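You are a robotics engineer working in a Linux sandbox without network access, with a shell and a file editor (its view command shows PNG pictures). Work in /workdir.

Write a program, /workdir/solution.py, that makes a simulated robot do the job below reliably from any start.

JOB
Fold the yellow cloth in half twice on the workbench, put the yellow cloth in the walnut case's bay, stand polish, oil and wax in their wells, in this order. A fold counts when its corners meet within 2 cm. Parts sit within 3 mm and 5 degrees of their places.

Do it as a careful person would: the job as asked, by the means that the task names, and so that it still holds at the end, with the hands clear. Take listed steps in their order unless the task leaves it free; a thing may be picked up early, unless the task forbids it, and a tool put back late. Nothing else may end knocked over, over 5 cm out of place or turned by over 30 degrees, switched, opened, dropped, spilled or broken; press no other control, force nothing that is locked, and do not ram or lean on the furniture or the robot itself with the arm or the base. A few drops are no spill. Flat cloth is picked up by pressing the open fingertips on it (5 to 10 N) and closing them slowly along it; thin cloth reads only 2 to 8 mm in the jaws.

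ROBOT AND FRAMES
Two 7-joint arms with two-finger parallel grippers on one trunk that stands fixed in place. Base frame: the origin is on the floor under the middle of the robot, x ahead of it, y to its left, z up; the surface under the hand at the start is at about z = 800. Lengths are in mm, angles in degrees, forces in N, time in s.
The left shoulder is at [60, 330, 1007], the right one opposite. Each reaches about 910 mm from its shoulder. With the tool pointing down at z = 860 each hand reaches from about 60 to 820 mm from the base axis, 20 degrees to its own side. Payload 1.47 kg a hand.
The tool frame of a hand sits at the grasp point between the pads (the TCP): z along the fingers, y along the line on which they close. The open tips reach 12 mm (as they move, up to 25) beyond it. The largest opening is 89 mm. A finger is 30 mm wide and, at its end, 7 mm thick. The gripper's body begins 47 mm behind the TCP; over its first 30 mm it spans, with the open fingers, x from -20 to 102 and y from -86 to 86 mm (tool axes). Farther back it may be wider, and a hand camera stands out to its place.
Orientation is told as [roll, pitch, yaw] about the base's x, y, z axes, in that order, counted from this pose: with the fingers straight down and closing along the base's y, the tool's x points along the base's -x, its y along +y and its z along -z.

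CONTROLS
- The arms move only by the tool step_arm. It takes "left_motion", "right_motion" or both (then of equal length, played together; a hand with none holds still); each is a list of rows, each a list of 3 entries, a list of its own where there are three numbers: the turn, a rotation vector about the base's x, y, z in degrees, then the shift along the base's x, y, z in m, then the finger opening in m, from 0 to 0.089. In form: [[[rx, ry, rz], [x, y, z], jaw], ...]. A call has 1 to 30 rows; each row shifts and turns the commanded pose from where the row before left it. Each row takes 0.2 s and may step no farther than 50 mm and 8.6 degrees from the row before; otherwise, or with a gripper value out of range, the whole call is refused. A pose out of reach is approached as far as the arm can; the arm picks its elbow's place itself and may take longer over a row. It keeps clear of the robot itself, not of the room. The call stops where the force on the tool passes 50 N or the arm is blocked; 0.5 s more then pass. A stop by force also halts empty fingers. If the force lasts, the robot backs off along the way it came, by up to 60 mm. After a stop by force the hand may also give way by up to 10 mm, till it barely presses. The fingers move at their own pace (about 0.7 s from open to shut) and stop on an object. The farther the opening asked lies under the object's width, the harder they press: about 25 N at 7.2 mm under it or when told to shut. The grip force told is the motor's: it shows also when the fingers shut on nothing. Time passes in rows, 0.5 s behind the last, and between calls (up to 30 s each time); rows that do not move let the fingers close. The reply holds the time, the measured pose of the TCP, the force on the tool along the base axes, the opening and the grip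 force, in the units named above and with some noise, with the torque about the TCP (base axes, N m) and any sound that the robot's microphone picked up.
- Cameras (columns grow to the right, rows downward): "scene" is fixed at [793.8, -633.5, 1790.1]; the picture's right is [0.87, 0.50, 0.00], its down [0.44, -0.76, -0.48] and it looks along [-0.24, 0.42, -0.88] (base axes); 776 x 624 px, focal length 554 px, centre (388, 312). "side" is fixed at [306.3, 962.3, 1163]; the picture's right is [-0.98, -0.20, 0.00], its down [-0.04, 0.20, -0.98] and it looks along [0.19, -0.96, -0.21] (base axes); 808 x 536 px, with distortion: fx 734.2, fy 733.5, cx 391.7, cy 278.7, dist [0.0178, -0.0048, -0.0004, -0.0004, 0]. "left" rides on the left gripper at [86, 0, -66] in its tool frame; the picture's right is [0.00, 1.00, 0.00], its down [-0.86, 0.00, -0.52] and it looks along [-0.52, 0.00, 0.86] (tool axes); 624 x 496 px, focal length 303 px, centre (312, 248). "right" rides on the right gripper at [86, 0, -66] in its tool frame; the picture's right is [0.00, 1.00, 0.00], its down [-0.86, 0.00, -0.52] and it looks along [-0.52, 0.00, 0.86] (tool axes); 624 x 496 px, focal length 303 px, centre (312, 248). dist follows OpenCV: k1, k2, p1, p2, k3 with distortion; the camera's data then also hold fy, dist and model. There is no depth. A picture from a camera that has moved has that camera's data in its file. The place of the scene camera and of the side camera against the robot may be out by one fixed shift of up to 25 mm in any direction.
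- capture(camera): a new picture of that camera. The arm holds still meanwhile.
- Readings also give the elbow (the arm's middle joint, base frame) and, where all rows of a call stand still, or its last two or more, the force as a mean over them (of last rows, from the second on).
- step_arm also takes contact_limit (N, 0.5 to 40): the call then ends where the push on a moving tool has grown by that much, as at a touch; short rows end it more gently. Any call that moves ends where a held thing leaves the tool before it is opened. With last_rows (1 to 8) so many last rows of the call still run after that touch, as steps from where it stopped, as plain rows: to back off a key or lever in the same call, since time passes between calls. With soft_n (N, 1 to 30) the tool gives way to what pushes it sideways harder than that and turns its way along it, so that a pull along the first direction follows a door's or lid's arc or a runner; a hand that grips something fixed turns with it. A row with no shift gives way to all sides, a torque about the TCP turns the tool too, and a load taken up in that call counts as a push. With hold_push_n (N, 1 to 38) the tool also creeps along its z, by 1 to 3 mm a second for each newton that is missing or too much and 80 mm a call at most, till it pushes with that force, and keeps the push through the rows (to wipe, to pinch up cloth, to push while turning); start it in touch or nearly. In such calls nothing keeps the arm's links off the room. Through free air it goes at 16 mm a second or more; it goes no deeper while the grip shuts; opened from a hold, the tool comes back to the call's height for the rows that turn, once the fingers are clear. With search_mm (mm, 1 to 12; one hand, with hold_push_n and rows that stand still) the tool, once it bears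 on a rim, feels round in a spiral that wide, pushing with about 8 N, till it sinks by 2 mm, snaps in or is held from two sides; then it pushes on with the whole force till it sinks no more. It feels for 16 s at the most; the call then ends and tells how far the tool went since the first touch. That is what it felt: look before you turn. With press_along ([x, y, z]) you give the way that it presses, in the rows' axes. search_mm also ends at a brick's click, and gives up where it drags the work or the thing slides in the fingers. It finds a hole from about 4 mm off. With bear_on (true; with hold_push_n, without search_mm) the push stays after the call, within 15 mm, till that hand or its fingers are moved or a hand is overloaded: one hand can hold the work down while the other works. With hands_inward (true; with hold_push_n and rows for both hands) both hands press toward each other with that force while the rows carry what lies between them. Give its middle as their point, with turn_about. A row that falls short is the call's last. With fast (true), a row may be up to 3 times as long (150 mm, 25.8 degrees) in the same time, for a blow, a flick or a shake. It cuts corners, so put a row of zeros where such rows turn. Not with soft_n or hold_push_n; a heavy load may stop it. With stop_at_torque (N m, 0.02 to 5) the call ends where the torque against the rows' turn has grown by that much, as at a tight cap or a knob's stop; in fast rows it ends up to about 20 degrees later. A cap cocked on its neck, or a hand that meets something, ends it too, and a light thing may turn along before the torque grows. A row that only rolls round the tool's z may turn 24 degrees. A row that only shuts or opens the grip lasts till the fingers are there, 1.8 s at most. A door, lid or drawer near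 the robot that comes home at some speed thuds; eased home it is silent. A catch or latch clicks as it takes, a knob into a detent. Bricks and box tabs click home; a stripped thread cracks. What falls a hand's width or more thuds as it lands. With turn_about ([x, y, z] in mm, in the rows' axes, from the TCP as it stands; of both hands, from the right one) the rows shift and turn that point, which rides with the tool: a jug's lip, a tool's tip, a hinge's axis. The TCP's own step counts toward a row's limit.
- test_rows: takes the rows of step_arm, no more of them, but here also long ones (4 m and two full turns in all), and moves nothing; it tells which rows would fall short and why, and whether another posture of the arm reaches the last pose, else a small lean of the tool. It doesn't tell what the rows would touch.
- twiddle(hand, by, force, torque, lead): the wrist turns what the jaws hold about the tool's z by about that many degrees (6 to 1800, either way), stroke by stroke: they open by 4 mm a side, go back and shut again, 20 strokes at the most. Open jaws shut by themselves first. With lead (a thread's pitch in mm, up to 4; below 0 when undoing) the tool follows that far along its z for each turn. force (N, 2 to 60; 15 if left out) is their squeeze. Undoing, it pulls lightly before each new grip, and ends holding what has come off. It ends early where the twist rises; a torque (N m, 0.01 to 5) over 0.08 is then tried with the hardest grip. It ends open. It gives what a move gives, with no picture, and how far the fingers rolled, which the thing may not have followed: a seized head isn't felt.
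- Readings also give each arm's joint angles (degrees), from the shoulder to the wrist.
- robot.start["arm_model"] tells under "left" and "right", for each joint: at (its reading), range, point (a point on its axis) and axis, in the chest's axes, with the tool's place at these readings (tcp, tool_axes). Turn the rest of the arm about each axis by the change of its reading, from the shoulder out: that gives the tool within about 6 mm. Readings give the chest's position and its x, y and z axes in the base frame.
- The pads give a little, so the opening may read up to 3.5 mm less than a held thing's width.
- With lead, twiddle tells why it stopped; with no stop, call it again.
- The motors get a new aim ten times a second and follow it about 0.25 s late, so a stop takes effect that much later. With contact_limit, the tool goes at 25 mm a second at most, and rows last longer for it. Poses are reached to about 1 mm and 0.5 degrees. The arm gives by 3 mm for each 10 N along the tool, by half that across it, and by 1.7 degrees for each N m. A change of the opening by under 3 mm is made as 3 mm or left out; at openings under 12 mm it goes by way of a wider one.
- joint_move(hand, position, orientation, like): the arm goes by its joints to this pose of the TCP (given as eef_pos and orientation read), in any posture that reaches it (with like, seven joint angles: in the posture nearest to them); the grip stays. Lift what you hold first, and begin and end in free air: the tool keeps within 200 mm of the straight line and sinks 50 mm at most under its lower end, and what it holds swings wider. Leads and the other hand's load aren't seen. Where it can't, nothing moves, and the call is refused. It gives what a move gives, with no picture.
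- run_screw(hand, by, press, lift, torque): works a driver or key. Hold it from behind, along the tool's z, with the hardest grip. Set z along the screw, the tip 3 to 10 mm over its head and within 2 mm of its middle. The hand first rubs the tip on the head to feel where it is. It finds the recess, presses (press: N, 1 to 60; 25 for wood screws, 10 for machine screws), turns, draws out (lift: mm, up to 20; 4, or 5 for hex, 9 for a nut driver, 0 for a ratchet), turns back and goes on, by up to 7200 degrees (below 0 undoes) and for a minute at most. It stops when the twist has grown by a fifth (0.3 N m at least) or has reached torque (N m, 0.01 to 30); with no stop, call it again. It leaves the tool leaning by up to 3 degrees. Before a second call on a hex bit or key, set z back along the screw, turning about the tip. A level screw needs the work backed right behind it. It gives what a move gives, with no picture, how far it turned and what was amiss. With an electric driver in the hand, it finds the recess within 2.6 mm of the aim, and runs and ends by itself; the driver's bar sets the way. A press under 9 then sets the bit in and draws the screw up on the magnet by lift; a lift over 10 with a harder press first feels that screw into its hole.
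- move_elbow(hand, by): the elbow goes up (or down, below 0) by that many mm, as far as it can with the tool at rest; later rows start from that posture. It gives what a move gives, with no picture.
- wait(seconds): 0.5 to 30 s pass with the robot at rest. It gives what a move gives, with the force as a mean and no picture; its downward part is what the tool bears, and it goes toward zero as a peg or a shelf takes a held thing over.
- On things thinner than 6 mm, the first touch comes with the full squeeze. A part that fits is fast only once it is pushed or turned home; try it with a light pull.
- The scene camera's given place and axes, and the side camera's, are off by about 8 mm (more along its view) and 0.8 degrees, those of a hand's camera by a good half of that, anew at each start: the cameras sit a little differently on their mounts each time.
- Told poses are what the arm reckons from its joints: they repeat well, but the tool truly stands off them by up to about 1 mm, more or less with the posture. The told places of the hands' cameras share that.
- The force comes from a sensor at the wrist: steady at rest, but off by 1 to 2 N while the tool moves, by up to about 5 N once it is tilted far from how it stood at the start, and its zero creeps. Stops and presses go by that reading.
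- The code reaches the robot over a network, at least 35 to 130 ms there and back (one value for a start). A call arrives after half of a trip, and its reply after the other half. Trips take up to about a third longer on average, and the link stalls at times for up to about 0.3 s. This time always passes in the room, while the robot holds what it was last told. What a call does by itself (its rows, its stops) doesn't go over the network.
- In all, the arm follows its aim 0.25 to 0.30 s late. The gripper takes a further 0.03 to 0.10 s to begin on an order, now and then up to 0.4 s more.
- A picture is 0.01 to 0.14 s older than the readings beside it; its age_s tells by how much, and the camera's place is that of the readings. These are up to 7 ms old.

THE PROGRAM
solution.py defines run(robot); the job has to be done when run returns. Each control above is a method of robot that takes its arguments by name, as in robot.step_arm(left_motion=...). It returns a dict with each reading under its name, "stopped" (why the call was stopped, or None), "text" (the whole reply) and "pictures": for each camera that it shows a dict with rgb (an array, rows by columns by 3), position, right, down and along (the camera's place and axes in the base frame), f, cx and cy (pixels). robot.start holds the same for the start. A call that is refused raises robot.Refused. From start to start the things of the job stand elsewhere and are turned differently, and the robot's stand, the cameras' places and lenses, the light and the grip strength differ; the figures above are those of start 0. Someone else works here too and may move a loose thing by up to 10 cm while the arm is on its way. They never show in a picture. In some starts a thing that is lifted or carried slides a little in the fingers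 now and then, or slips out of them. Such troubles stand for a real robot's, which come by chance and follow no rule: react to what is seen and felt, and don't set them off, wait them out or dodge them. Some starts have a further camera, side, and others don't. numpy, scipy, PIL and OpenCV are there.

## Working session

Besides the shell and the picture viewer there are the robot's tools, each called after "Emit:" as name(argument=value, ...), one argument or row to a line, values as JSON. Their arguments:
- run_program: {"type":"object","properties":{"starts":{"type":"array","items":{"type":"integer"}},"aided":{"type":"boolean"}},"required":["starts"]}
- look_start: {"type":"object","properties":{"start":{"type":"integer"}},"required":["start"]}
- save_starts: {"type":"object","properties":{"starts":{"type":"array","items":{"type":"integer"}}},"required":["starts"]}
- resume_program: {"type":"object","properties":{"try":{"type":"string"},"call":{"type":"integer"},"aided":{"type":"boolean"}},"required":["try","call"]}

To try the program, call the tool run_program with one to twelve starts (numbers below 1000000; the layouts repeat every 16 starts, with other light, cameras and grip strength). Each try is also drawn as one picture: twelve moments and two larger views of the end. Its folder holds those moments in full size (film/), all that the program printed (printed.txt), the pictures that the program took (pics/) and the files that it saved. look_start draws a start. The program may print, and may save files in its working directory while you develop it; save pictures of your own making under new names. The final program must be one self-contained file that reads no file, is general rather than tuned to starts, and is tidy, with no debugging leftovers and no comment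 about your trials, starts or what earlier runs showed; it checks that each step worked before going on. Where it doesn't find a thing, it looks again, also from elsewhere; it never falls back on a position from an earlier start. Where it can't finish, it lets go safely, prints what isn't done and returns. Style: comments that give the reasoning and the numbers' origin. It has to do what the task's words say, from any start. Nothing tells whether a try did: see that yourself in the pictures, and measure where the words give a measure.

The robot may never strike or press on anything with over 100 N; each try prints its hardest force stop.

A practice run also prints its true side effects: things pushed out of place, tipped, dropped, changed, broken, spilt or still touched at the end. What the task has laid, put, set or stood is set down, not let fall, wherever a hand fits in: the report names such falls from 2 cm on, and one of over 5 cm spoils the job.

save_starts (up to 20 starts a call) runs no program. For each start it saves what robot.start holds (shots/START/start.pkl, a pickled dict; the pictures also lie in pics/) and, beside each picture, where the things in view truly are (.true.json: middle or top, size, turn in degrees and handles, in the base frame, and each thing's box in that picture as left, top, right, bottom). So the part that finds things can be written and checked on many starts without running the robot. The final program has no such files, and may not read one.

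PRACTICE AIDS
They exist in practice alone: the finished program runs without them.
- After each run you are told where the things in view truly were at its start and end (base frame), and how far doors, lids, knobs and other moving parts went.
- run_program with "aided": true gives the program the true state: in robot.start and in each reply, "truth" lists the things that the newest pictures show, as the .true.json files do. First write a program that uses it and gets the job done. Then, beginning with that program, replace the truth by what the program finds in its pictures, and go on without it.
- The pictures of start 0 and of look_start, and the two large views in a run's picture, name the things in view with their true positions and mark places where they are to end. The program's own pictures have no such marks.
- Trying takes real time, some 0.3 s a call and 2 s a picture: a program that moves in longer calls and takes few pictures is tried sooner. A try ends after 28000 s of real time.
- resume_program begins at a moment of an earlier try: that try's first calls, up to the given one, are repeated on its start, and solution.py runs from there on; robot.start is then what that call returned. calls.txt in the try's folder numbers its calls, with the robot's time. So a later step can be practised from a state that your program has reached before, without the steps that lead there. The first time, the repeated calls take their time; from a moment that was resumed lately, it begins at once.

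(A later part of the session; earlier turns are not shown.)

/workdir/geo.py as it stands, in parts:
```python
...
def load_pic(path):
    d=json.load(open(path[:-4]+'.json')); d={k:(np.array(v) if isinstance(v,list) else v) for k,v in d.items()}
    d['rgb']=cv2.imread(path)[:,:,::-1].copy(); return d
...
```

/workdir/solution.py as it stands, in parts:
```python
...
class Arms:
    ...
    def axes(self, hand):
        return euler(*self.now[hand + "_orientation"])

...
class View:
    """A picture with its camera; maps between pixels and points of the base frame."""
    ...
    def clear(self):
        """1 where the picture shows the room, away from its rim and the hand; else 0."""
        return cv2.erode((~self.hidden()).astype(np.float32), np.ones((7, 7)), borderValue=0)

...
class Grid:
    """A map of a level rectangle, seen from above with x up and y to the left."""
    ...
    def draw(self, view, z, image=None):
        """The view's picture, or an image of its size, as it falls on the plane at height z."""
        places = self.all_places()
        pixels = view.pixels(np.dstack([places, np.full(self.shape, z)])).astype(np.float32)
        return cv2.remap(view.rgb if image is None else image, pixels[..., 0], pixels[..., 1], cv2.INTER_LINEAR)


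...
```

View /workdir/v/a.png

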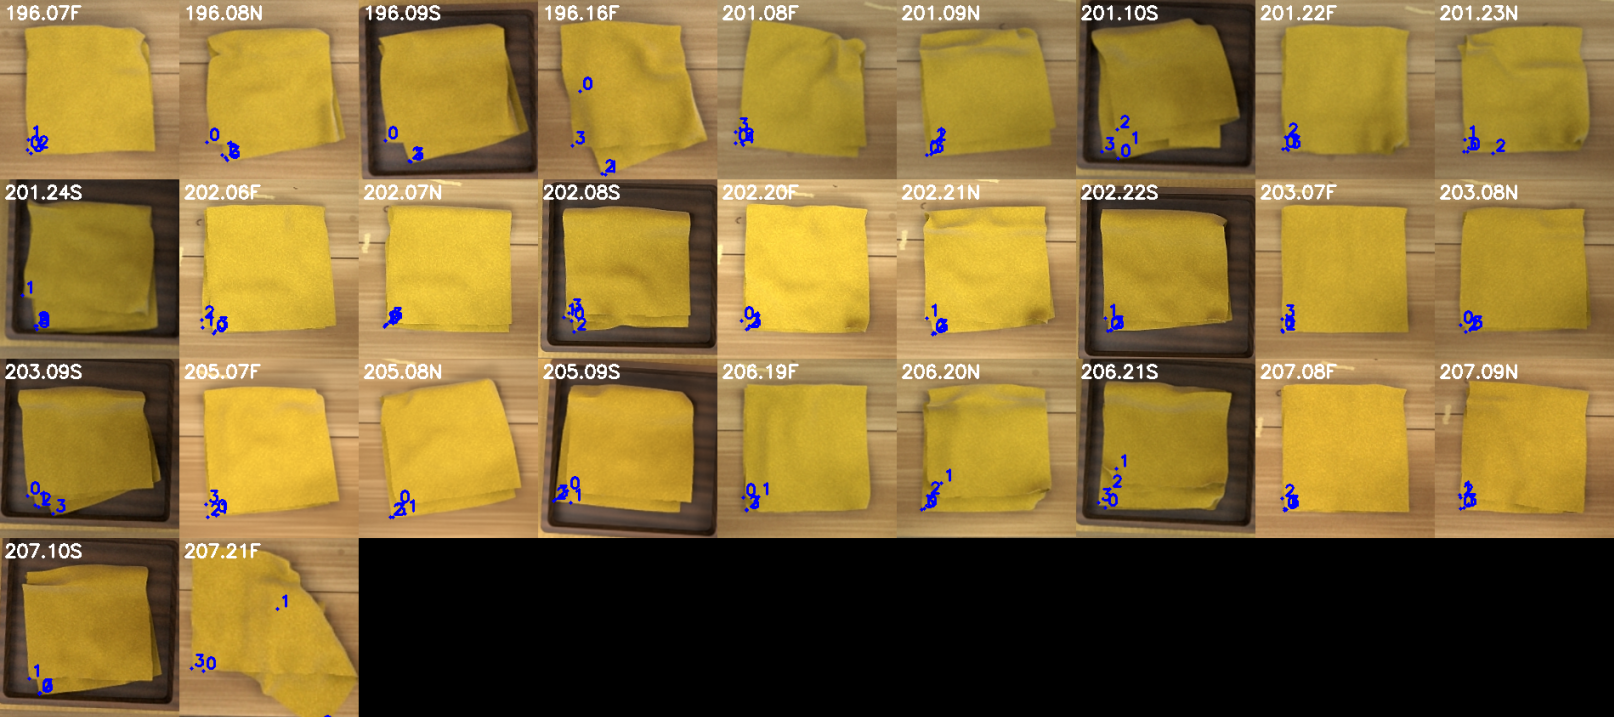

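```bash
cd /workdir && cat geo.py | head -30; ls runs/059_start200/pics | head -8; python3 - <<'E'
import glob,sys,os,numpy as np,cv2,geo
src=open('/workdir/solution.py').read(); os.chdir('/tmp/mock'); exec(src)
ims=[]
for d in ('059_start200','059_start201'):
    f=sorted(glob.glob(f'/workdir/runs/{d}/pics/*right.png'))
    rows=[]
    for p in f[:14]:
        v=View(geo.load_pic(p))
        if abs(v.axes[1,0])<0.95: continue
        G=Grid((200,v.origin[1]),(160,40),1.0)
        for z in (740,):
            im=G.draw(v,z).mean((1,2)); ok=G.draw(v,z,v.clear()).mean(1)>0.9
            g=np.abs(np.diff(gaussian_filter1d(im,1.5)))*ok[1:]; k=np.argsort(-g)[:14]
            print(d[-3:],p[-13:-10],v.origin.round(),sorted(set((G.top[0]-k).astype(int)//3*3)))
E
```

```text
import numpy as np, cv2, json, pickle, glob
def load_pic(path):
    d=json.load(open(path[:-4]+'.json')); d={k:(np.array(v) if isinstance(v,list) else v) for k,v in d.items()}
    d['rgb']=cv2.imread(path)[:,:,::-1].copy(); return d
def project(p,P):
    P=np.asarray(P,float)-p['position']
    z=P@p['along']; x=P@p['right']/z; y=P@p['down']/z
    if 'dist' in p:
        k1,k2,p1,p2,k3=p['dist']; r2=x*x+y*y; g=1+k1*r2+k2*r2**2+k3*r2**3
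        x,y=x*g+2*p1*x*y+p2*(r2+2*x*x), y*g+p1*(r2+2*y*y)+2*p2*x*y
    u=np.stack([p['cx']+p['f']*x,p['cy']+p.get('fy',p['f'])*y],-1)
    u[z<=0]=-1e4
    return u
def ortho(p,x0,x1,y0,y1,z=800,res=1.0):
    # picture up = +x, left = +y
    xs=np.arange(x1,x0,-res); ys=np.arange(y1,y0,-res)
    X,Y=np.meshgrid(xs,ys,indexing='ij')
    u=project(p,np.stack([X,Y,np.full_like(X,z)],-1)).astype(np.float32)
    return cv2.remap(p['rgb'][:,:,::-1].copy(),u[...,0],u[...,1],cv2.INTER_CUBIC)
def truth(s):
    T={}
    for f in glob.glob(f'shots/{s}/pics/*.true.json'):
        for t in json.load(open(f))['things']: T[t['name']]=t
    return T
def start(s): return pickle.load(open(f'shots/{s}/start.pkl','rb'))
000_left.json
000_left.png
000_right.json
000_right.png
000_scene.json
000_scene.png
000_side.json
000_side.png
200 000 [ 177. -675. 1135.] [np.int64(201), np.int64(204), np.int64(207), np.int64(213), np.int64(279), np.int64(315), np.int64(330), np.int64(333)]
200 004 [ 563. -219. 1263.] [np.int64(189), np.int64(267), np.int64(270), np.int64(279), np.int64(282), np.int64(318), np.int64(321), np.int64(324), np.int64(327)]
200 011 [ 563. -333. 1094.] [np.int64(228), np.int64(231), np.int64(264), np.int64(303), np.int64(306), np.int64(309), np.int64(312), np.int64(315)]
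200 027 [ 381.   75. 1284.] [np.int64(189), np.int64(192), np.int64(210), np.int64(213), np.int64(225), np.int64(228), np.int64(240)]
200 047 [ 383.   75. 1285.] [np.int64(189), np.int64(192), np.int64(210), np.int64(225), np.int64(228), np.int64(261), np.int64(264)]
200 059 [ 380.   58. 1283.] [np.int64(189), np.int64(192), np.int64(210), np.int64(225), np.int64(228), np.int64(258), np.int64(261)]
200 078 [ 381.   75. 1285.] [np.int64(186), np.int64(189), np.int64(192), np.int64(210), np.int64(219), np.int64(222)]
200 088 [ 390.   72. 1285.] [np.int64(186), np.int64(189), np.int64(192), np.int64(207), np.int64(210), np.int64(219), np.int64(222)]
200 101 [ 3.360e+02 -1.000e+00  1.207e+03] [np.int64(198), np.int64(201), np.int64(207), np.int64(210), np.int64(231), np.int64(240), np.int64(243), np.int64(246), np.int64(249), np.int64(252)]
200 116 [ 328.   -0. 1125.] [np.int64(183), np.int64(189), np.int64(192), np.int64(195), np.int64(198), np.int64(252), np.int64(255)]
200 119 [ 313.  -16. 1283.] [np.int64(186), np.int64(189), np.int64(192), np.int64(204), np.int64(207), np.int64(243), np.int64(261), np.int64(264)]
200 130 [ 314.  -14. 1283.] [np.int64(189), np.int64(192), np.int64(195), np.int64(204), np.int64(222), np.int64(240), np.int64(243), np.int64(246)]
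201 000 [ 148. -690. 1132.] [np.int64(279), np.int64(282), np.int64(315), np.int64(318), np.int64(321), np.int64(324)]
201 004 [ 561. -218. 1264.] [np.int64(264), np.int64(267), np.int64(270), np.int64(273), np.int64(291), np.int64(318), np.int64(321)]
201 011 [ 660. -426. 1095.] [np.int64(306), np.int64(309), np.int64(318), np.int64(324), np.int64(327), np.int64(330), np.int64(333), np.int64(336), np.int64(339)]
201 027 [ 484.    2. 1285.] [np.int64(291), np.int64(294), np.int64(297), np.int64(315), np.int64(330), np.int64(342), np.int64(345), np.int64(354)]
201 048 [4.810e+02 1.000e+00 1.283e+03] [np.int64(291), np.int64(294), np.int64(297), np.int64(330), np.int64(342), np.int64(345), np.int64(351), np.int64(354)]
201 068 [ 4.820e+02 -1.000e+00  1.285e+03] [np.int64(291), np.int64(294), np.int64(297), np.int64(315), np.int64(321), np.int64(324)]
201 078 [ 482.  -12. 1284.] [np.int64(291), np.int64(294), np.int64(297), np.int64(315), np.int64(330), np.int64(342), np.int64(345)]
201 095 [ 483.    0. 1283.] [np.int64(291), np.int64(294), np.int64(297), np.int64(315), np.int64(324), np.int64(327)]
201 105 [ 4.900e+02 -1.000e+00  1.285e+03] [np.int64(291), np.int64(294), np.int64(297), np.int64(312), np.int64(315), np.int64(321), np.int64(324), np.int64(327)]
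201 118 [ 4.380e+02 -1.000e+00  1.206e+03] [np.int64(294), np.int64(297), np.int64(300), np.int64(318), np.int64(333), np.int64(348), np.int64(354), np.int64(357)]
201 133 [ 430.    0. 1126.] [np.int64(288), np.int64(291), np.int64(294), np.int64(297), np.int64(309), np.int64(315), np.int64(318)]
201 143 [ 657. -431. 1182.] [np.int64(246), np.int64(249), np.int64(252), np.int64(264), np.int64(324), np.int64(345), np.int64(351)]
```

```bash
cd /workdir && wc -l parts/*.py && cat parts/f_cloth.py
```

```text
  338 parts/a_core.py
  139 parts/c_see.py
  110 parts/d_rigid.py
   24 parts/dev.py
   23 parts/dev2.py
   83 parts/e_shop.py
  514 parts/f_cloth.py
  176 parts/g_parts.py
 1407 total


def outward_of(hand):
    return 1 if hand == "left" else -1


def span(side):
    return np.linalg.norm(side.end - side.start)


def corners_of(sides):
    """Each corner's place, and the direction in which it points."""
    return [(sides[k].start, unit(sides[k].outward + sides[k - 1].outward)) for k in range(4)]


def strain(spots):
    """By how many millimetres upright hands would have to overreach to get to these spots."""
    return sum(max(stretch(hand, at(spot, REST), DOWN) - 630, 0) for hand, spot in spots.items())


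def fingertips(hand, spot, z, yaw, jaw=0):
    """The way point that has the fingertips over `spot` and their lowest corner at z, however the
    hand has to lean to reach there."""
    p = at(spot, z + TIP)
    for _ in range(3):
        axes = leaned(hand, p, euler(0, 0, yaw))
        p = at(spot, z + np.abs(axes[2, :2]) @ (FINGER / 2, jaw / 2 + 7)) - TIP * axes[:, 2]
    return dict(p=p, roll=0, pitch=0, yaw=yaw, jaw=jaw)


class Folder:
    """Spreads the cloth, folds it twice and draws it into the bay."""
    HELD = 0.9          # a pleat of one layer reads 1.9 mm in the jaws, empty jaws about 0

    def __init__(self, shop):
        self.shop, self.arms = shop, shop.arms
        # The cloth is worked on left of the case, as near the robot's middle as there is room.
        self.edge = shop.case[1] + CASE[0] / 2
        self.spot = vec(shop.front + 180, max(self.edge + 215, 0))
        self.place = self.spot + vec(170, 200)
        self.held, self.missed = [], []     # where the hands last let go, and where they got no hold
        self.view = None                    # the newest picture of the cloth
        self.chance = np.random.default_rng(0)

    def outline(self, distance=480, z=BENCH + 3):
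        """The cloth's whole outline, seen from above where it was last known to be."""
        looks, partial = [self.place] + [self.spot + vec(100, y) for y in (0, 300, -300)], None
        for _ in range(7):
            if not looks:
                break
            target = looks.pop(0)
            hand = "left" if target[1] > self.spot[1] + 120 else "right"
            self.view = self.shop.look(hand, at(target, z), distance)
            found, whole = cloth_outline(self.view, target, z, self.shop.front)
            if found is not None:
                self.place = rectangle(found)[0]
                if whole or partial is not None and distance > 520:
                    shot(self.view, found, z)  #D
                    return evenly(found)
                looks.insert(0, self.place)
                partial = found
            distance = 520 if distance < 520 else 540
        raise Unfinished("the cloth was not found")

    def reach_down(self, plan):
        """Moves the hands that are named, and keeps the other one out of their way."""
        idle = {hand: [self.shop.aside(hand, self.spot[1] - 100)] for hand in HANDS if hand not in plan}
        return self.arms.travel({**plan, **idle})

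    def press(self, hands, push):
        """Lowers the fingertips until every hand bears down."""
        for rows in (6, 4, 4):
            self.arms.move({hand: [dict(rows=rows)] for hand in hands}, hold_push_n=push)
            if min(self.arms.force(hand)[2] for hand in hands) > 0.45 * push:
                break

    def pinch(self, spots, yaws, width, push=6):
        """Presses the open fingertips on the cloth and shuts them. Tells whether all hands hold it."""
        arms = self.arms
        if not self.reach_down({hand: [dict(fingertips(hand, spot, BENCH, yaws[hand], width), z=890)]
                                for hand, spot in spots.items()}):
            self.missed += spots.values()
            return False
        # Over the case the height is not known, so there the hands feel their way down.
        feel = any(on_case(spot, self.shop.case, CASE + width + 40) for spot in spots.values())
        arms.move({hand: [dict(z=836, pace=5 if feel else 28)] for hand in spots}, **(dict(contact_limit=5) if feel else {}))
        self.press(spots, push)
        arms.move({hand: [dict(jaw=0, rows=2)] for hand in spots}, hold_push_n=push)
        arms.move({hand: [dict(z=arms.position(hand)[2] + 16)] for hand in spots})
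        empty = [spot for hand, spot in spots.items() if arms.width(hand) < self.HELD]
        if empty:
            self.missed += empty
            self.let_go(spots)
        return not empty

    def let_go(self, hands, jaw=36):
        self.arms.move({hand: [dict(jaw=jaw), dict(z=self.arms.aim[hand][2] + 75, pace=38)] for hand in hands})

    def take_back(self, hands):
        """After a mishap on the way, lowers the cloth onto the bench wherever it is held."""
        log('TAKEBACK')  #D
        aim = self.arms.aim
        shift = vec(self.spot[0] - np.mean([aim[hand][0] for hand in hands]), 0)
        self.arms.travel({hand: [dict(z=1150), dict(p=at(aim[hand][:2] + shift, 1150)), dict(z=REST + 24, pace=30)]
                          for hand in hands})
        self.place = self.spot

    def swing(self, middle, z):
        """Brings both hands up to z, then side by side about `middle`. They keep their distance and
        turn with the line between them. Tells whether both arrive with the cloth; if not, it is put down."""
        left, right = (self.arms.aim[hand] for hand in HANDS)
        start, between = (left[:2] + right[:2]) / 2, left[:2] - right[:2]
        angle, half = wrap(90 - heading(between)), np.linalg.norm(between) / 2
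        legs = 1 + int(abs(angle) / 15)
        arrived = self.arms.travel({hand: [dict(z=z, pace=40)] + [
            dict(p=at(start + (middle - start) * t + outward_of(hand) * half * direction(heading(between) + angle * t), z),
                 yaw=self.arms.aim[hand][5] + angle * t, pace=40) for t in np.arange(1, legs + 1) / legs]
            for hand in HANDS}, laden=True)
        if arrived and min(map(self.arms.width, HANDS)) > self.HELD:
            return True
        self.take_back(HANDS)
        self.let_go(HANDS)
        return False

    def sweep(self, hands, toward, way):
        """Takes the hands through (distance along `toward`, height of the fingertips) pairs."""
        arms = self.arms
        arrived = arms.travel({hand: [dict(rows=2)] + [dict(p=at(arms.aim[hand][:2] + toward * s, REST + h), pace=28)
                                                       for s, h in way] for hand in hands})
        if not arrived and max(arms.position(hand)[2] for hand in hands) > REST + 40:
            self.take_back(hands)
        self.held, self.missed = [arms.aim[hand][:2].copy() for hand in hands], []

    def lay(self, hands, toward, length, run, height=8):
        """Lays down what hangs `length` long from the fingertips while the hands go `run` along
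        `toward`. The hem is drawn along as it touches, so that it trails and is not tucked under."""
        self.sweep(hands, toward, ((0.6 * (run - length) + 15, length - 20), (run - 35, height + 22), (run, height)))

    def draw_on(self, hands, length, run, height=8):
        """Lowers what hangs `length` long from the fingertips in front of the bench, and draws it
        `run` far on over the edge. The edge combs out corners that are turned under."""
        high = length - 70
        self.sweep(hands, vec(1, 0), ((0, high), (high + GAP, max(0.2 * high + 12, height)), (run, height)))

    def smooth(self, corners, floor=BENCH):
        """Strokes shut fingertips out toward corners, given as {hand: (place, outward)}, and presses these flat."""
        arms, plan = self.arms, {}
        for hand, (place, outward) in corners.items():
            yaw = arms.yaw_for(hand, place, 0, period=1, prefer=180 + 90 * outward_of(hand))
            end = fingertips(hand, place - outward * 14, floor, yaw)["p"][:2]
            plan[hand] = [dict(p=at(end - outward * 60, 890), roll=0, pitch=0, yaw=yaw, jaw=0),
                          dict(z=floor + TIP + 9, pace=28), dict(p=at(end, floor + TIP + 7), pace=14)]
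        self.reach_down(plan)
        arms.move({hand: [dict(rows=5)] for hand in corners}, hold_push_n=3)
        arms.move({hand: [dict(z=890, pace=35)] for hand in corners})

    def smooth_all(self, corners):
        """Smooths the corners, two at a time where the hands have room."""
        corners = sorted(corners, key=lambda corner: -corner[0][0])
        while corners:
            pair = sorted(corners[:2], key=lambda corner: -corner[0][1])
            if len(pair) == 2 and pair[0][0][1] - pair[1][0][1] > 230:
                self.smooth(dict(zip(HANDS, pair)))
                del corners[:2]
            else:
                corner = corners.pop(0)
                self.smooth({"left" if corner[0][1] > 120 else "right": corner})

    def doubt(self, place):
        return sum(np.linalg.norm(place - spot) < 60 for spot in self.missed)

    def trailed(self, place):
        """What hung lowest is most often a corner, and lies farthest from where the hands let go."""
        return min([250] + [np.linalg.norm(place - p) for p in self.held]) / 250

    def hang(self, tip):
        """Hangs the cloth from one tip and lays it down at full length: its own corners then jut out."""
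        doubt = self.doubt(tip.place)
        spot = tip.place + tip.inward * (27 + 12 * doubt)
        yaw = self.arms.yaw_for("left", spot, heading(tip.inward) + 90 + 70 * doubt, prefer=150)
        if self.pinch({"left": spot}, {"left": yaw}, 44):
            toward = direction(80)
            self.arms.travel({"left": [dict(z=1050), dict(p=at(self.spot - toward * 235, 1225), yaw=170)]})
            self.lay(["left"], toward, 370, 430)
            self.let_go(["left"])
            self.place = self.spot

    def abreast(self, spots):
        """The line between two spots, the yaws that pinch pleats along it, and whether the hands
        have room there. Side by side they need 120 mm, and 75 more for a camera that a wrist's
        stop keeps from pointing outward."""
        between = spots["left"] - spots["right"]
        line = 90 + wrap(heading(between) - 90)
        wanted = {"left": line + 180, "right": line}
        yaws = {hand: self.arms.yaw_for(hand, spots[hand], line, prefer=wanted[hand]) for hand in HANDS}
        return line, yaws, np.linalg.norm(between) > 120 + sum(75 for hand in HANDS if abs(yaws[hand] - wanted[hand]) > 90)

    def shake_out(self, spots, outward, is_hem):
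        """Lifts the cloth by two spots near its rim, which lies `outward` of them, and lays it down."""
        arms = self.arms
        line, yaws, _ = self.abreast(spots)
        log('ROUND', is_hem, int(line))  #D
        if not self.pinch(spots, yaws, 36):
            return
        # The side that was lifted leads, so the cloth keeps its face and the tail is not turned over.
        onward = outward @ direction(line - 90) > 0
        toward, length = vec(1 if onward else -1, 0), CLOTH - 30 if is_hem else 295
        back, height = 12, 24
        start = self.shop.front + (-GAP if onward else 425)
        run = GAP + length + 15 if onward else 330
        if not self.swing(vec(start, self.spot[1]), REST + length + 25):
            return
        if not is_hem:
            slack = (390 - arms.aim["left"][1] + arms.aim["right"][1]) / 2
            arms.move({hand: [dict(p=arms.aim[hand][:3] + vec(0, outward_of(hand) * slack, 0), pace=10)]
                       for hand in HANDS}, contact_limit=3)
            arms.move({hand: [dict(p=arms.aim[hand][:3] - vec(0, outward_of(hand) * 4, 0))] for hand in HANDS})
        log('LAY', toward[0])  #D
        if onward:
            self.draw_on(HANDS, length, run, height)
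        else:
            self.lay(HANDS, toward, length, run, height)
        # The tail lands on a move backward, so that it trails too. Then the fingers open while they
        # press, the reverse of a pinch, and draw the pleat and the slack flat.
        arms.move({hand: [dict(p=at(arms.aim[hand][:2] - toward * back, 833), pace=8)] for hand in HANDS})
        arms.move({hand: [dict(rows=5)] for hand in HANDS}, hold_push_n=4)
        arms.move({hand: [dict(p=arms.aim[hand][:3] + at(toward * 20, -1.5), jaw=40, rows=5),
                          dict(p=arms.aim[hand][:3] + at(toward * (back + 32), -1.5), pace=9)] for hand in HANDS}, hold_push_n=4)
        arms.move({hand: [dict(z=900, pace=38)] for hand in HANDS})
        self.place = self.spot

    def best_tips(self, rim, found, stale):
        """The two tips most likely to be neighbouring corners of the cloth: their score, the hands'
        spots, and which way the cloth ends. The longer nothing was gained, the more chance decides."""
        pairs = [(0.0, None, None)]
        for ends in itertools.combinations(sorted(found, key=lambda tip: -tip.place[1]), 2):
            # Deep in a square tip two corners may lie on one another; a pinch there takes the upper.
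            spots = {hand: tip.place + tip.inward * (33 + 10 * self.doubt(tip.place) + stale * self.chance.uniform(0, 10))
                     for hand, tip in zip(HANDS, ends)}
            apart = np.linalg.norm(ends[0].place - ends[1].place)
            if apart > 420 or not self.abreast(spots)[2]:
                continue
            off = min(bulge(rim, *ends), bulge(rim, *ends[::-1]))
            score = (sum(tip.square + 0.5 * self.trailed(tip.place) - 0.5 * self.doubt(tip.place) for tip in ends)
                     + 0.8 * np.exp(-((apart - 280) / 35) ** 2) - min(off, 90) / 150 - strain(spots) / 60
                     + (0.2 + 0.5 * stale) * self.chance.random())
            pairs.append((score, spots, sum(spots.values()) / 2 - rim.mean(0)))
        return max(pairs, key=lambda pair: pair[0])

    def best_hem(self, sides, stale):
        """Of a nearly open cloth, the hands' spots at the side to lift it by, and that side's outward.
        A flap drops open only where it hangs lowest, so this is a whole side across from the faults."""
        options = []
        for side, across in zip(sides, sides[2:] + sides[:2]):
            along = unit(side.end - side.start)
            ends = [side.end - along * 27, side.start + along * 27]
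            near = side.outward[0] < -0.7
            spots = {hand: end - side.outward * (30 + 5 * self.doubt(end))
                     for hand, end in zip(HANDS, ends[::-1] if near else ends)}
            # A corner that stays bunched however often it hangs is taken in hand instead.
            faults = (sum(across.blunt) - sum(side.blunt)) * (1 if stale < 3 else self.chance.uniform(-1.5, 1))
            score = (-abs(span(side) - CLOTH) / 15 - side.wobble / 8 + faults / 15
                     + sum(0.7 * self.trailed(end) - self.doubt(end) for end in ends) - 0.4 * near
                     - strain(spots) / 40 + (0.2 + 0.5 * stale) * self.chance.random())
            options.append((score, spots, side.outward))
        return max(options, key=lambda option: option[0])[1:]

    def spread(self):
        """Lifts, lays and smooths the cloth until it lies flat. Gives its four sides."""
        best, stale, smoothed = 0.0, 0, False
        for attempt in range(30):
            rim = self.outline()
            sides, share = four_sides(rim), area(rim) / CLOTH ** 2
            stale = 0 if share > best + 0.03 else min(stale + (not smoothed), 3)
            best = max(best, share)
            nearly_open = sides and share > 0.7 and min(map(span, sides)) > 190 and max(side.wobble for side in sides) < 22
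            if sides: log('flat?', share, [int(span(s)) for s in sides], [int(s.wobble) for s in sides], [int(s.blunt[0]) for s in sides])  #D
            if nearly_open and share > 0.93:
                short = CLOTH - min(map(span, sides))
                blunt = max(max(side.blunt[0], side.wobble) for side in sides)
                if max(short, blunt) < (10 + attempt / 3 if smoothed else 5.5):
                    # The cardboard begins 240 mm behind the front edge; no pinch takes across its step.
                    beyond = max(sides, key=lambda side: -side.outward[1])
                    beyond = (beyond.start[0] + beyond.end[0]) / 2 - self.shop.front - 185
                    if beyond < 20:
                        return sides
                    log('TUG', beyond)  #D
                    self.tug(sides, beyond)
                    continue
                if short < 24 and blunt < 35 and not smoothed:
                    log('SMOOTHING')  #D
                    self.smooth_all(corners_of(sides))
                    smoothed = True
                    continue
            smoothed = False
            if self.arms.now['time'] > V['until']: break  #D
            if nearly_open:
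                self.shake_out(*self.best_hem(sides, stale), True)
                continue
            found = tips(rim)
            score, spots, outward = self.best_tips(rim, found, stale)
            if score > (0.2 if self.held else 1.5):
                self.shake_out(spots, outward, False)
            else:
                middle = rim.mean(0)
                self.hang(max(found, key=lambda tip: tip.square + np.linalg.norm(tip.place - middle) / 200 + self.trailed(tip.place)
                              - 0.4 * self.doubt(tip.place) + self.chance.random() / 3))
        raise Unfinished("the cloth could not be spread")

    def tug(self, sides, by):
        """Presses on the two near corners and draws the flat cloth `by` mm toward the robot."""
        arms, near = self.arms, min(sides, key=lambda side: side.outward[0])
        inward = unit(near.end - near.start) * 25
        spots = dict(zip(HANDS, (near.start + inward, near.end - inward)))
        self.reach_down({hand: [dict(p=at(spot - near.outward * 25, 890), roll=0, pitch=0, jaw=0,
                                     yaw=180 + 90 * outward_of(hand)), dict(z=833, pace=28)] for hand, spot in spots.items()})
        self.press(HANDS, 5)
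        arms.move({hand: [dict(p=arms.aim[hand][:3] - vec(by, 0, 1.5), pace=9)] for hand in HANDS}, hold_push_n=5)
        arms.move({hand: [dict(z=890, pace=35)] for hand in HANDS})
        self.place = self.place - vec(by, 0)

    def fold_once(self, sides):
        """Lifts the cloth by the middles of its left and right hem, so that both halves hang, and
        draws them onto the bench together. Tells whether that went as planned."""
        spots = {}
        for hand in HANDS:
            side = max(sides, key=lambda side: outward_of(hand) * side.outward[1])
            spots[hand] = (side.start + side.end) / 2 - side.outward * 18
        line = heading(spots["left"] - spots["right"])
        log('M1')  #D
        if not (self.pinch(spots, {"left": line + 180, "right": line}, 40)
                and self.swing(vec(self.shop.front - GAP, np.clip(self.edge + 90, 0, 40)), 985)):
            return False
        self.draw_on(HANDS, 130, GAP + 195)
        self.let_go(HANDS)
        self.place = np.mean(self.held, 0) - vec(60, 0)
        log('FOLD1')  #D
        return True

    def sides(self, distance, z=BENCH + 5):
        """The folded cloth's sides: the far one, then the left, the near and the right one."""
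        sides = four_sides(self.outline(distance, z))
        if not sides:
            return None
        first = max(range(4), key=lambda k: sides[k].outward[0])
        return sides[first:] + sides[:first]

    def strip(self):
        """The sides of the cloth if it lies neatly folded once. If it is folded askew it is opened."""
        sides = self.sides(400)
        tell('seen1', sides)  #D
        if not sides:
            return None
        misses = np.abs([span(side) - size for side, size in zip(sides, (CLOTH, CLOTH / 2) * 2)])
        if max(misses[::2]) < 11.5 and max(misses[1::2]) < 7.5 and max(sides[2].blunt + tuple(side.wobble for side in sides)) < 10:
            return sides
        log('REJECT')  #D
        if max(misses) < 35:
            near, inward = sides[2], unit(sides[2].end - sides[2].start) * 35
            spots = dict(zip(HANDS, (near.start + inward - near.outward * 38, near.end - inward - near.outward * 38)))
            self.shake_out(spots, -near.outward, True)
        return None

    def packet(self, z=BENCH + 5):
        """The sides of the cloth if it lies neatly folded twice."""
        sides = self.sides(320, z)
        tell('seen2', sides)  #D
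        if not sides:
            return None
        misses = [span(side) - CLOTH / 2 for side in sides]
        if max(np.abs(misses)) > 13 or misses[1] + misses[2] > 13 or max(side.wobble for side in sides) > 10 or max(sides[2].blunt) > 11:
            log('REJECT')  #D
            if z < 810 and max(np.abs(misses)) < 18: return sides  #D
            return None
        return sides

    def fold_again(self, sides):
        """Lifts the folded cloth by the middles of its hems and its spine, and draws both halves
        onto the bench together. Tells whether that went as planned."""
        arms, plan, poses = self.arms, {}, {}
        spine, hem = ((side.start + side.end) / 2 for side in sides[::2])
        along = unit(spine - hem)
        yaw = 180 + heading(along)
        redraw(inset=[3, 5], jw=[46, 50])  #D
        log('M2', {'v_': '%g,%g' % (V['inset'], V['jw'])})  #D
        # Upright fingertips pinch up the top layer alone. Leaned, they stand on their corners, and
        # the two hands' bodies have room. The opening spans a whole crease on either side.
        for hand, spot, lean in (("left", hem - along * 11, 25), ("right", spine - along * 8, -15)):
            axes = turn(at(-left_of(along) * lean, 0)) @ euler(0, 0, yaw)
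            p = poses[hand] = at(spot, BENCH) - (TIP - 2) * axes[:, 2] + np.sign(lean) * FINGER / 2 * axes[:, 0]
            plan[hand] = [dict(angles(axes, yaw), p=p + UP * 60, jaw=V['jw']), dict(p=p - axes[:, 2] * 8, pace=25)]
        if not self.reach_down(plan):
            return False
        # The right hand pins the spine. The left one feels the bare bench in front of the hems, and
        # slides in at their height, so that it meets both of them.
        self.press(HANDS, 5)
        level = arms.position("left")[2] + 1.2
        arms.move({"left": [dict(z=level + 4, rows=2)]})
        arms.recount("left")
        arms.move({"left": [dict(p=at(poses["left"], level), rows=2),
                            dict(p=at(poses["left"][:2] + along * (11 + V['inset']), level), pace=4)]})
        self.press(HANDS, 8)
        arms.move({hand: [dict(jaw=0, rows=2)] for hand in HANDS}, hold_push_n=8)
        arms.move({hand: [dict(z=880, pace=15)] for hand in HANDS})
        log('UP', [(arms.width(h), int(arms.now[h + '_grasp_force'])) for h in HANDS])  #D
        if not self.swing(vec(self.shop.front - GAP, 0), 985):
            return False
        self.draw_on(HANDS, 130, GAP + 185, 12)
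        self.let_go(HANDS)
        self.place = np.mean(self.held, 0) - vec(60, 0)
        log('FOLD2')  #D
        return True

    def scoop(self, sides):
        """Takes all four layers at both ends of the second fold, and lifts the cloth. A pinch would
        slide the upper layers over the lower, so in each hand one fingertip pins them while the
        other comes in along the bare bench and pushes them up. Tells whether both hands hold them."""
        arms, fold, width = self.arms, sides[0], 56
        outward, across = fold.outward, left_of(fold.outward)
        yaws = {hand: heading(outward) + 180 + 90 * outward_of(hand) for hand in HANDS}

        def pose(hand, inward, lean):
            axes = turn(at(across * lean, 0)) @ euler(0, 0, yaws[hand])
            spot = (fold.start + fold.end) / 2 + across * ABREAST * outward_of(hand) - outward * (width / 2 - 8 + inward)
            return spot - (TIP - 2) * axes[:2, 2], angles(axes, yaws[hand])

        # Four layers are 2.6 mm thick: at this lean both fingertips bear, and it grows as they near.
        starts = {hand: pose(hand, 0, 2.8) for hand in HANDS}
        if not self.reach_down({hand: [dict(turned, p=at(p, 890), jaw=width), dict(z=834, pace=28)]
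                                for hand, (p, turned) in starts.items()}):
            return False
        self.press(HANDS, 12)
        # The hands move on by half of what the jaws close, a row ahead as they are slower to follow.
        plan = {hand: [] for hand in HANDS}
        for hand, k in itertools.product(HANDS, range(width // 8 + 2)):
            p, turned = pose(hand, min(4 * (k + 1), width / 2 - 1.5), min(2.8 + 0.9 * k, 8))
            plan[hand].append(dict(turned, p=at(p, arms.aim[hand][2]), jaw=max(width - 8 * k, 0)))
        arms.move(plan, hold_push_n=12)
        arms.move({hand: [dict(z=850, pace=12)] for hand in HANDS})
        log('SCOOP', [(arms.width(h), int(arms.now[h + '_grasp_force'])) for h in HANDS])  #D
        if min(map(arms.width, HANDS)) < self.HELD:
            self.let_go(HANDS)
            return False
        arms.move({hand: [dict(p=arms.aim[hand][:3] + at(-outward * 40, 108), roll=0, pitch=0, pace=25)] for hand in HANDS})
        return True

    def draw_along(self, end, forward, floor, way):
        """Takes the scooped cloth through (distance before `end`, height over `floor`) pairs and
        lets go at `end`. The fingers that pinned it stay where they are, so the fold drops forward."""
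        def points(hand, way):
            line = end + left_of(forward) * ABREAST * outward_of(hand)
            yaw = heading(forward) + 180 + 90 * outward_of(hand)
            return [dict(fingertips(hand, line - forward * s, floor + h, yaw, jaw), pace=pace) for s, h, jaw, pace in way]

        arrived = self.arms.travel({hand: points(hand, [(s, h, 0, pace) for s, h, pace in way + [(0, 6, 6)]])
                                    for hand in HANDS}, laden=True)
        log('DRAWN', arrived, [(self.arms.width(h), int(self.arms.now[h + '_grasp_force'])) for h in HANDS])  #D
        self.place = end - forward * 40
        if not arrived and max(self.arms.position(hand)[2] for hand in HANDS) > floor + TIP + 30:
            self.take_back(HANDS)
            self.let_go(HANDS)
            return False
        self.arms.move({hand: points(hand, [(-16, 8, 36, 4), (0, 70, 36, 25)]) for hand in HANDS})
        return True

    def neaten(self, sides):
        """Draws the folded cloth over the bench's edge once more, held by all its layers. This
        pulls out what the lower ones, which no picture shows, have kept of the second fold's pleat."""
        log('NEATEN')  #D
        return self.scoop(sides) and self.draw_along(
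            vec(self.shop.front + 155, 0), vec(1, 0), BENCH, [(155 + GAP, 150, 35), (155 + GAP, 50, 28), (105, 22, 28), (0, 14, 28)])

    def stow(self):
        """Draws the folded cloth over the case's near wall into the bay. Tells whether it lies
        there, still folded; if not, it is taken out again."""
        self.shop.overview()
        sides = self.packet()
        log('CARRY')  #D
        if not (sides and self.scoop(sides)):
            return False
        # 113 mm of the cloth hang from the fingertips; the wall combs them back. The goal is a little
        # to the near left of the bay's middle, as far layouts are at the left hand's limit.
        case = self.shop.case
        if self.draw_along(placed(BAY_MIDDLE + vec(-10, 32), case), direction(case[2] + 90), CASE_FLOOR,
                           [(167, 141, 35), (157, 106, 20), (92, 81, 20), (32, 40, 20), (0, 20, 12)]):
            self.shop.overview()
            log('STOWED')  #D
            sides = self.packet(CASE_FLOOR + 6)
            if sides and on_case(np.array([side.start for side in sides]), self.shop.case, BAY + 6, BAY_MIDDLE).all():
                if self.arms.now['time'] > V['again']: return True  #D
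            self.take_out()
        return False

    def take_out(self):
        """Lifts the cloth off the case by its middle and lays it on the bench."""
        for _ in range(3):
            spot = self.outline(400, CASE_FLOOR).mean(0)
            if not on_case(spot, self.shop.case, CASE + 120):
                return
            log('TAKEOUT')  #D
            if self.pinch({"right": spot}, {"right": 180}, 60):
                start = vec(self.spot[0] - 40, self.spot[1] - 150)
                self.arms.travel({"right": [dict(z=1150, pace=30), dict(p=at(start, 1150))]})
                self.lay(["right"], vec(0, 1), 250, 280)
                self.let_go(["right"])
                self.place = self.spot

    def fold_and_stow(self):
        for _ in range(10):
            sides = self.fold_once(self.spread()) and self.strip()
            sides = sides and self.fold_again(sides) and self.packet()
            if sides and self.neaten(sides) and self.stow():
                return
        raise Unfinished("the cloth does not lie folded in the bay")
```

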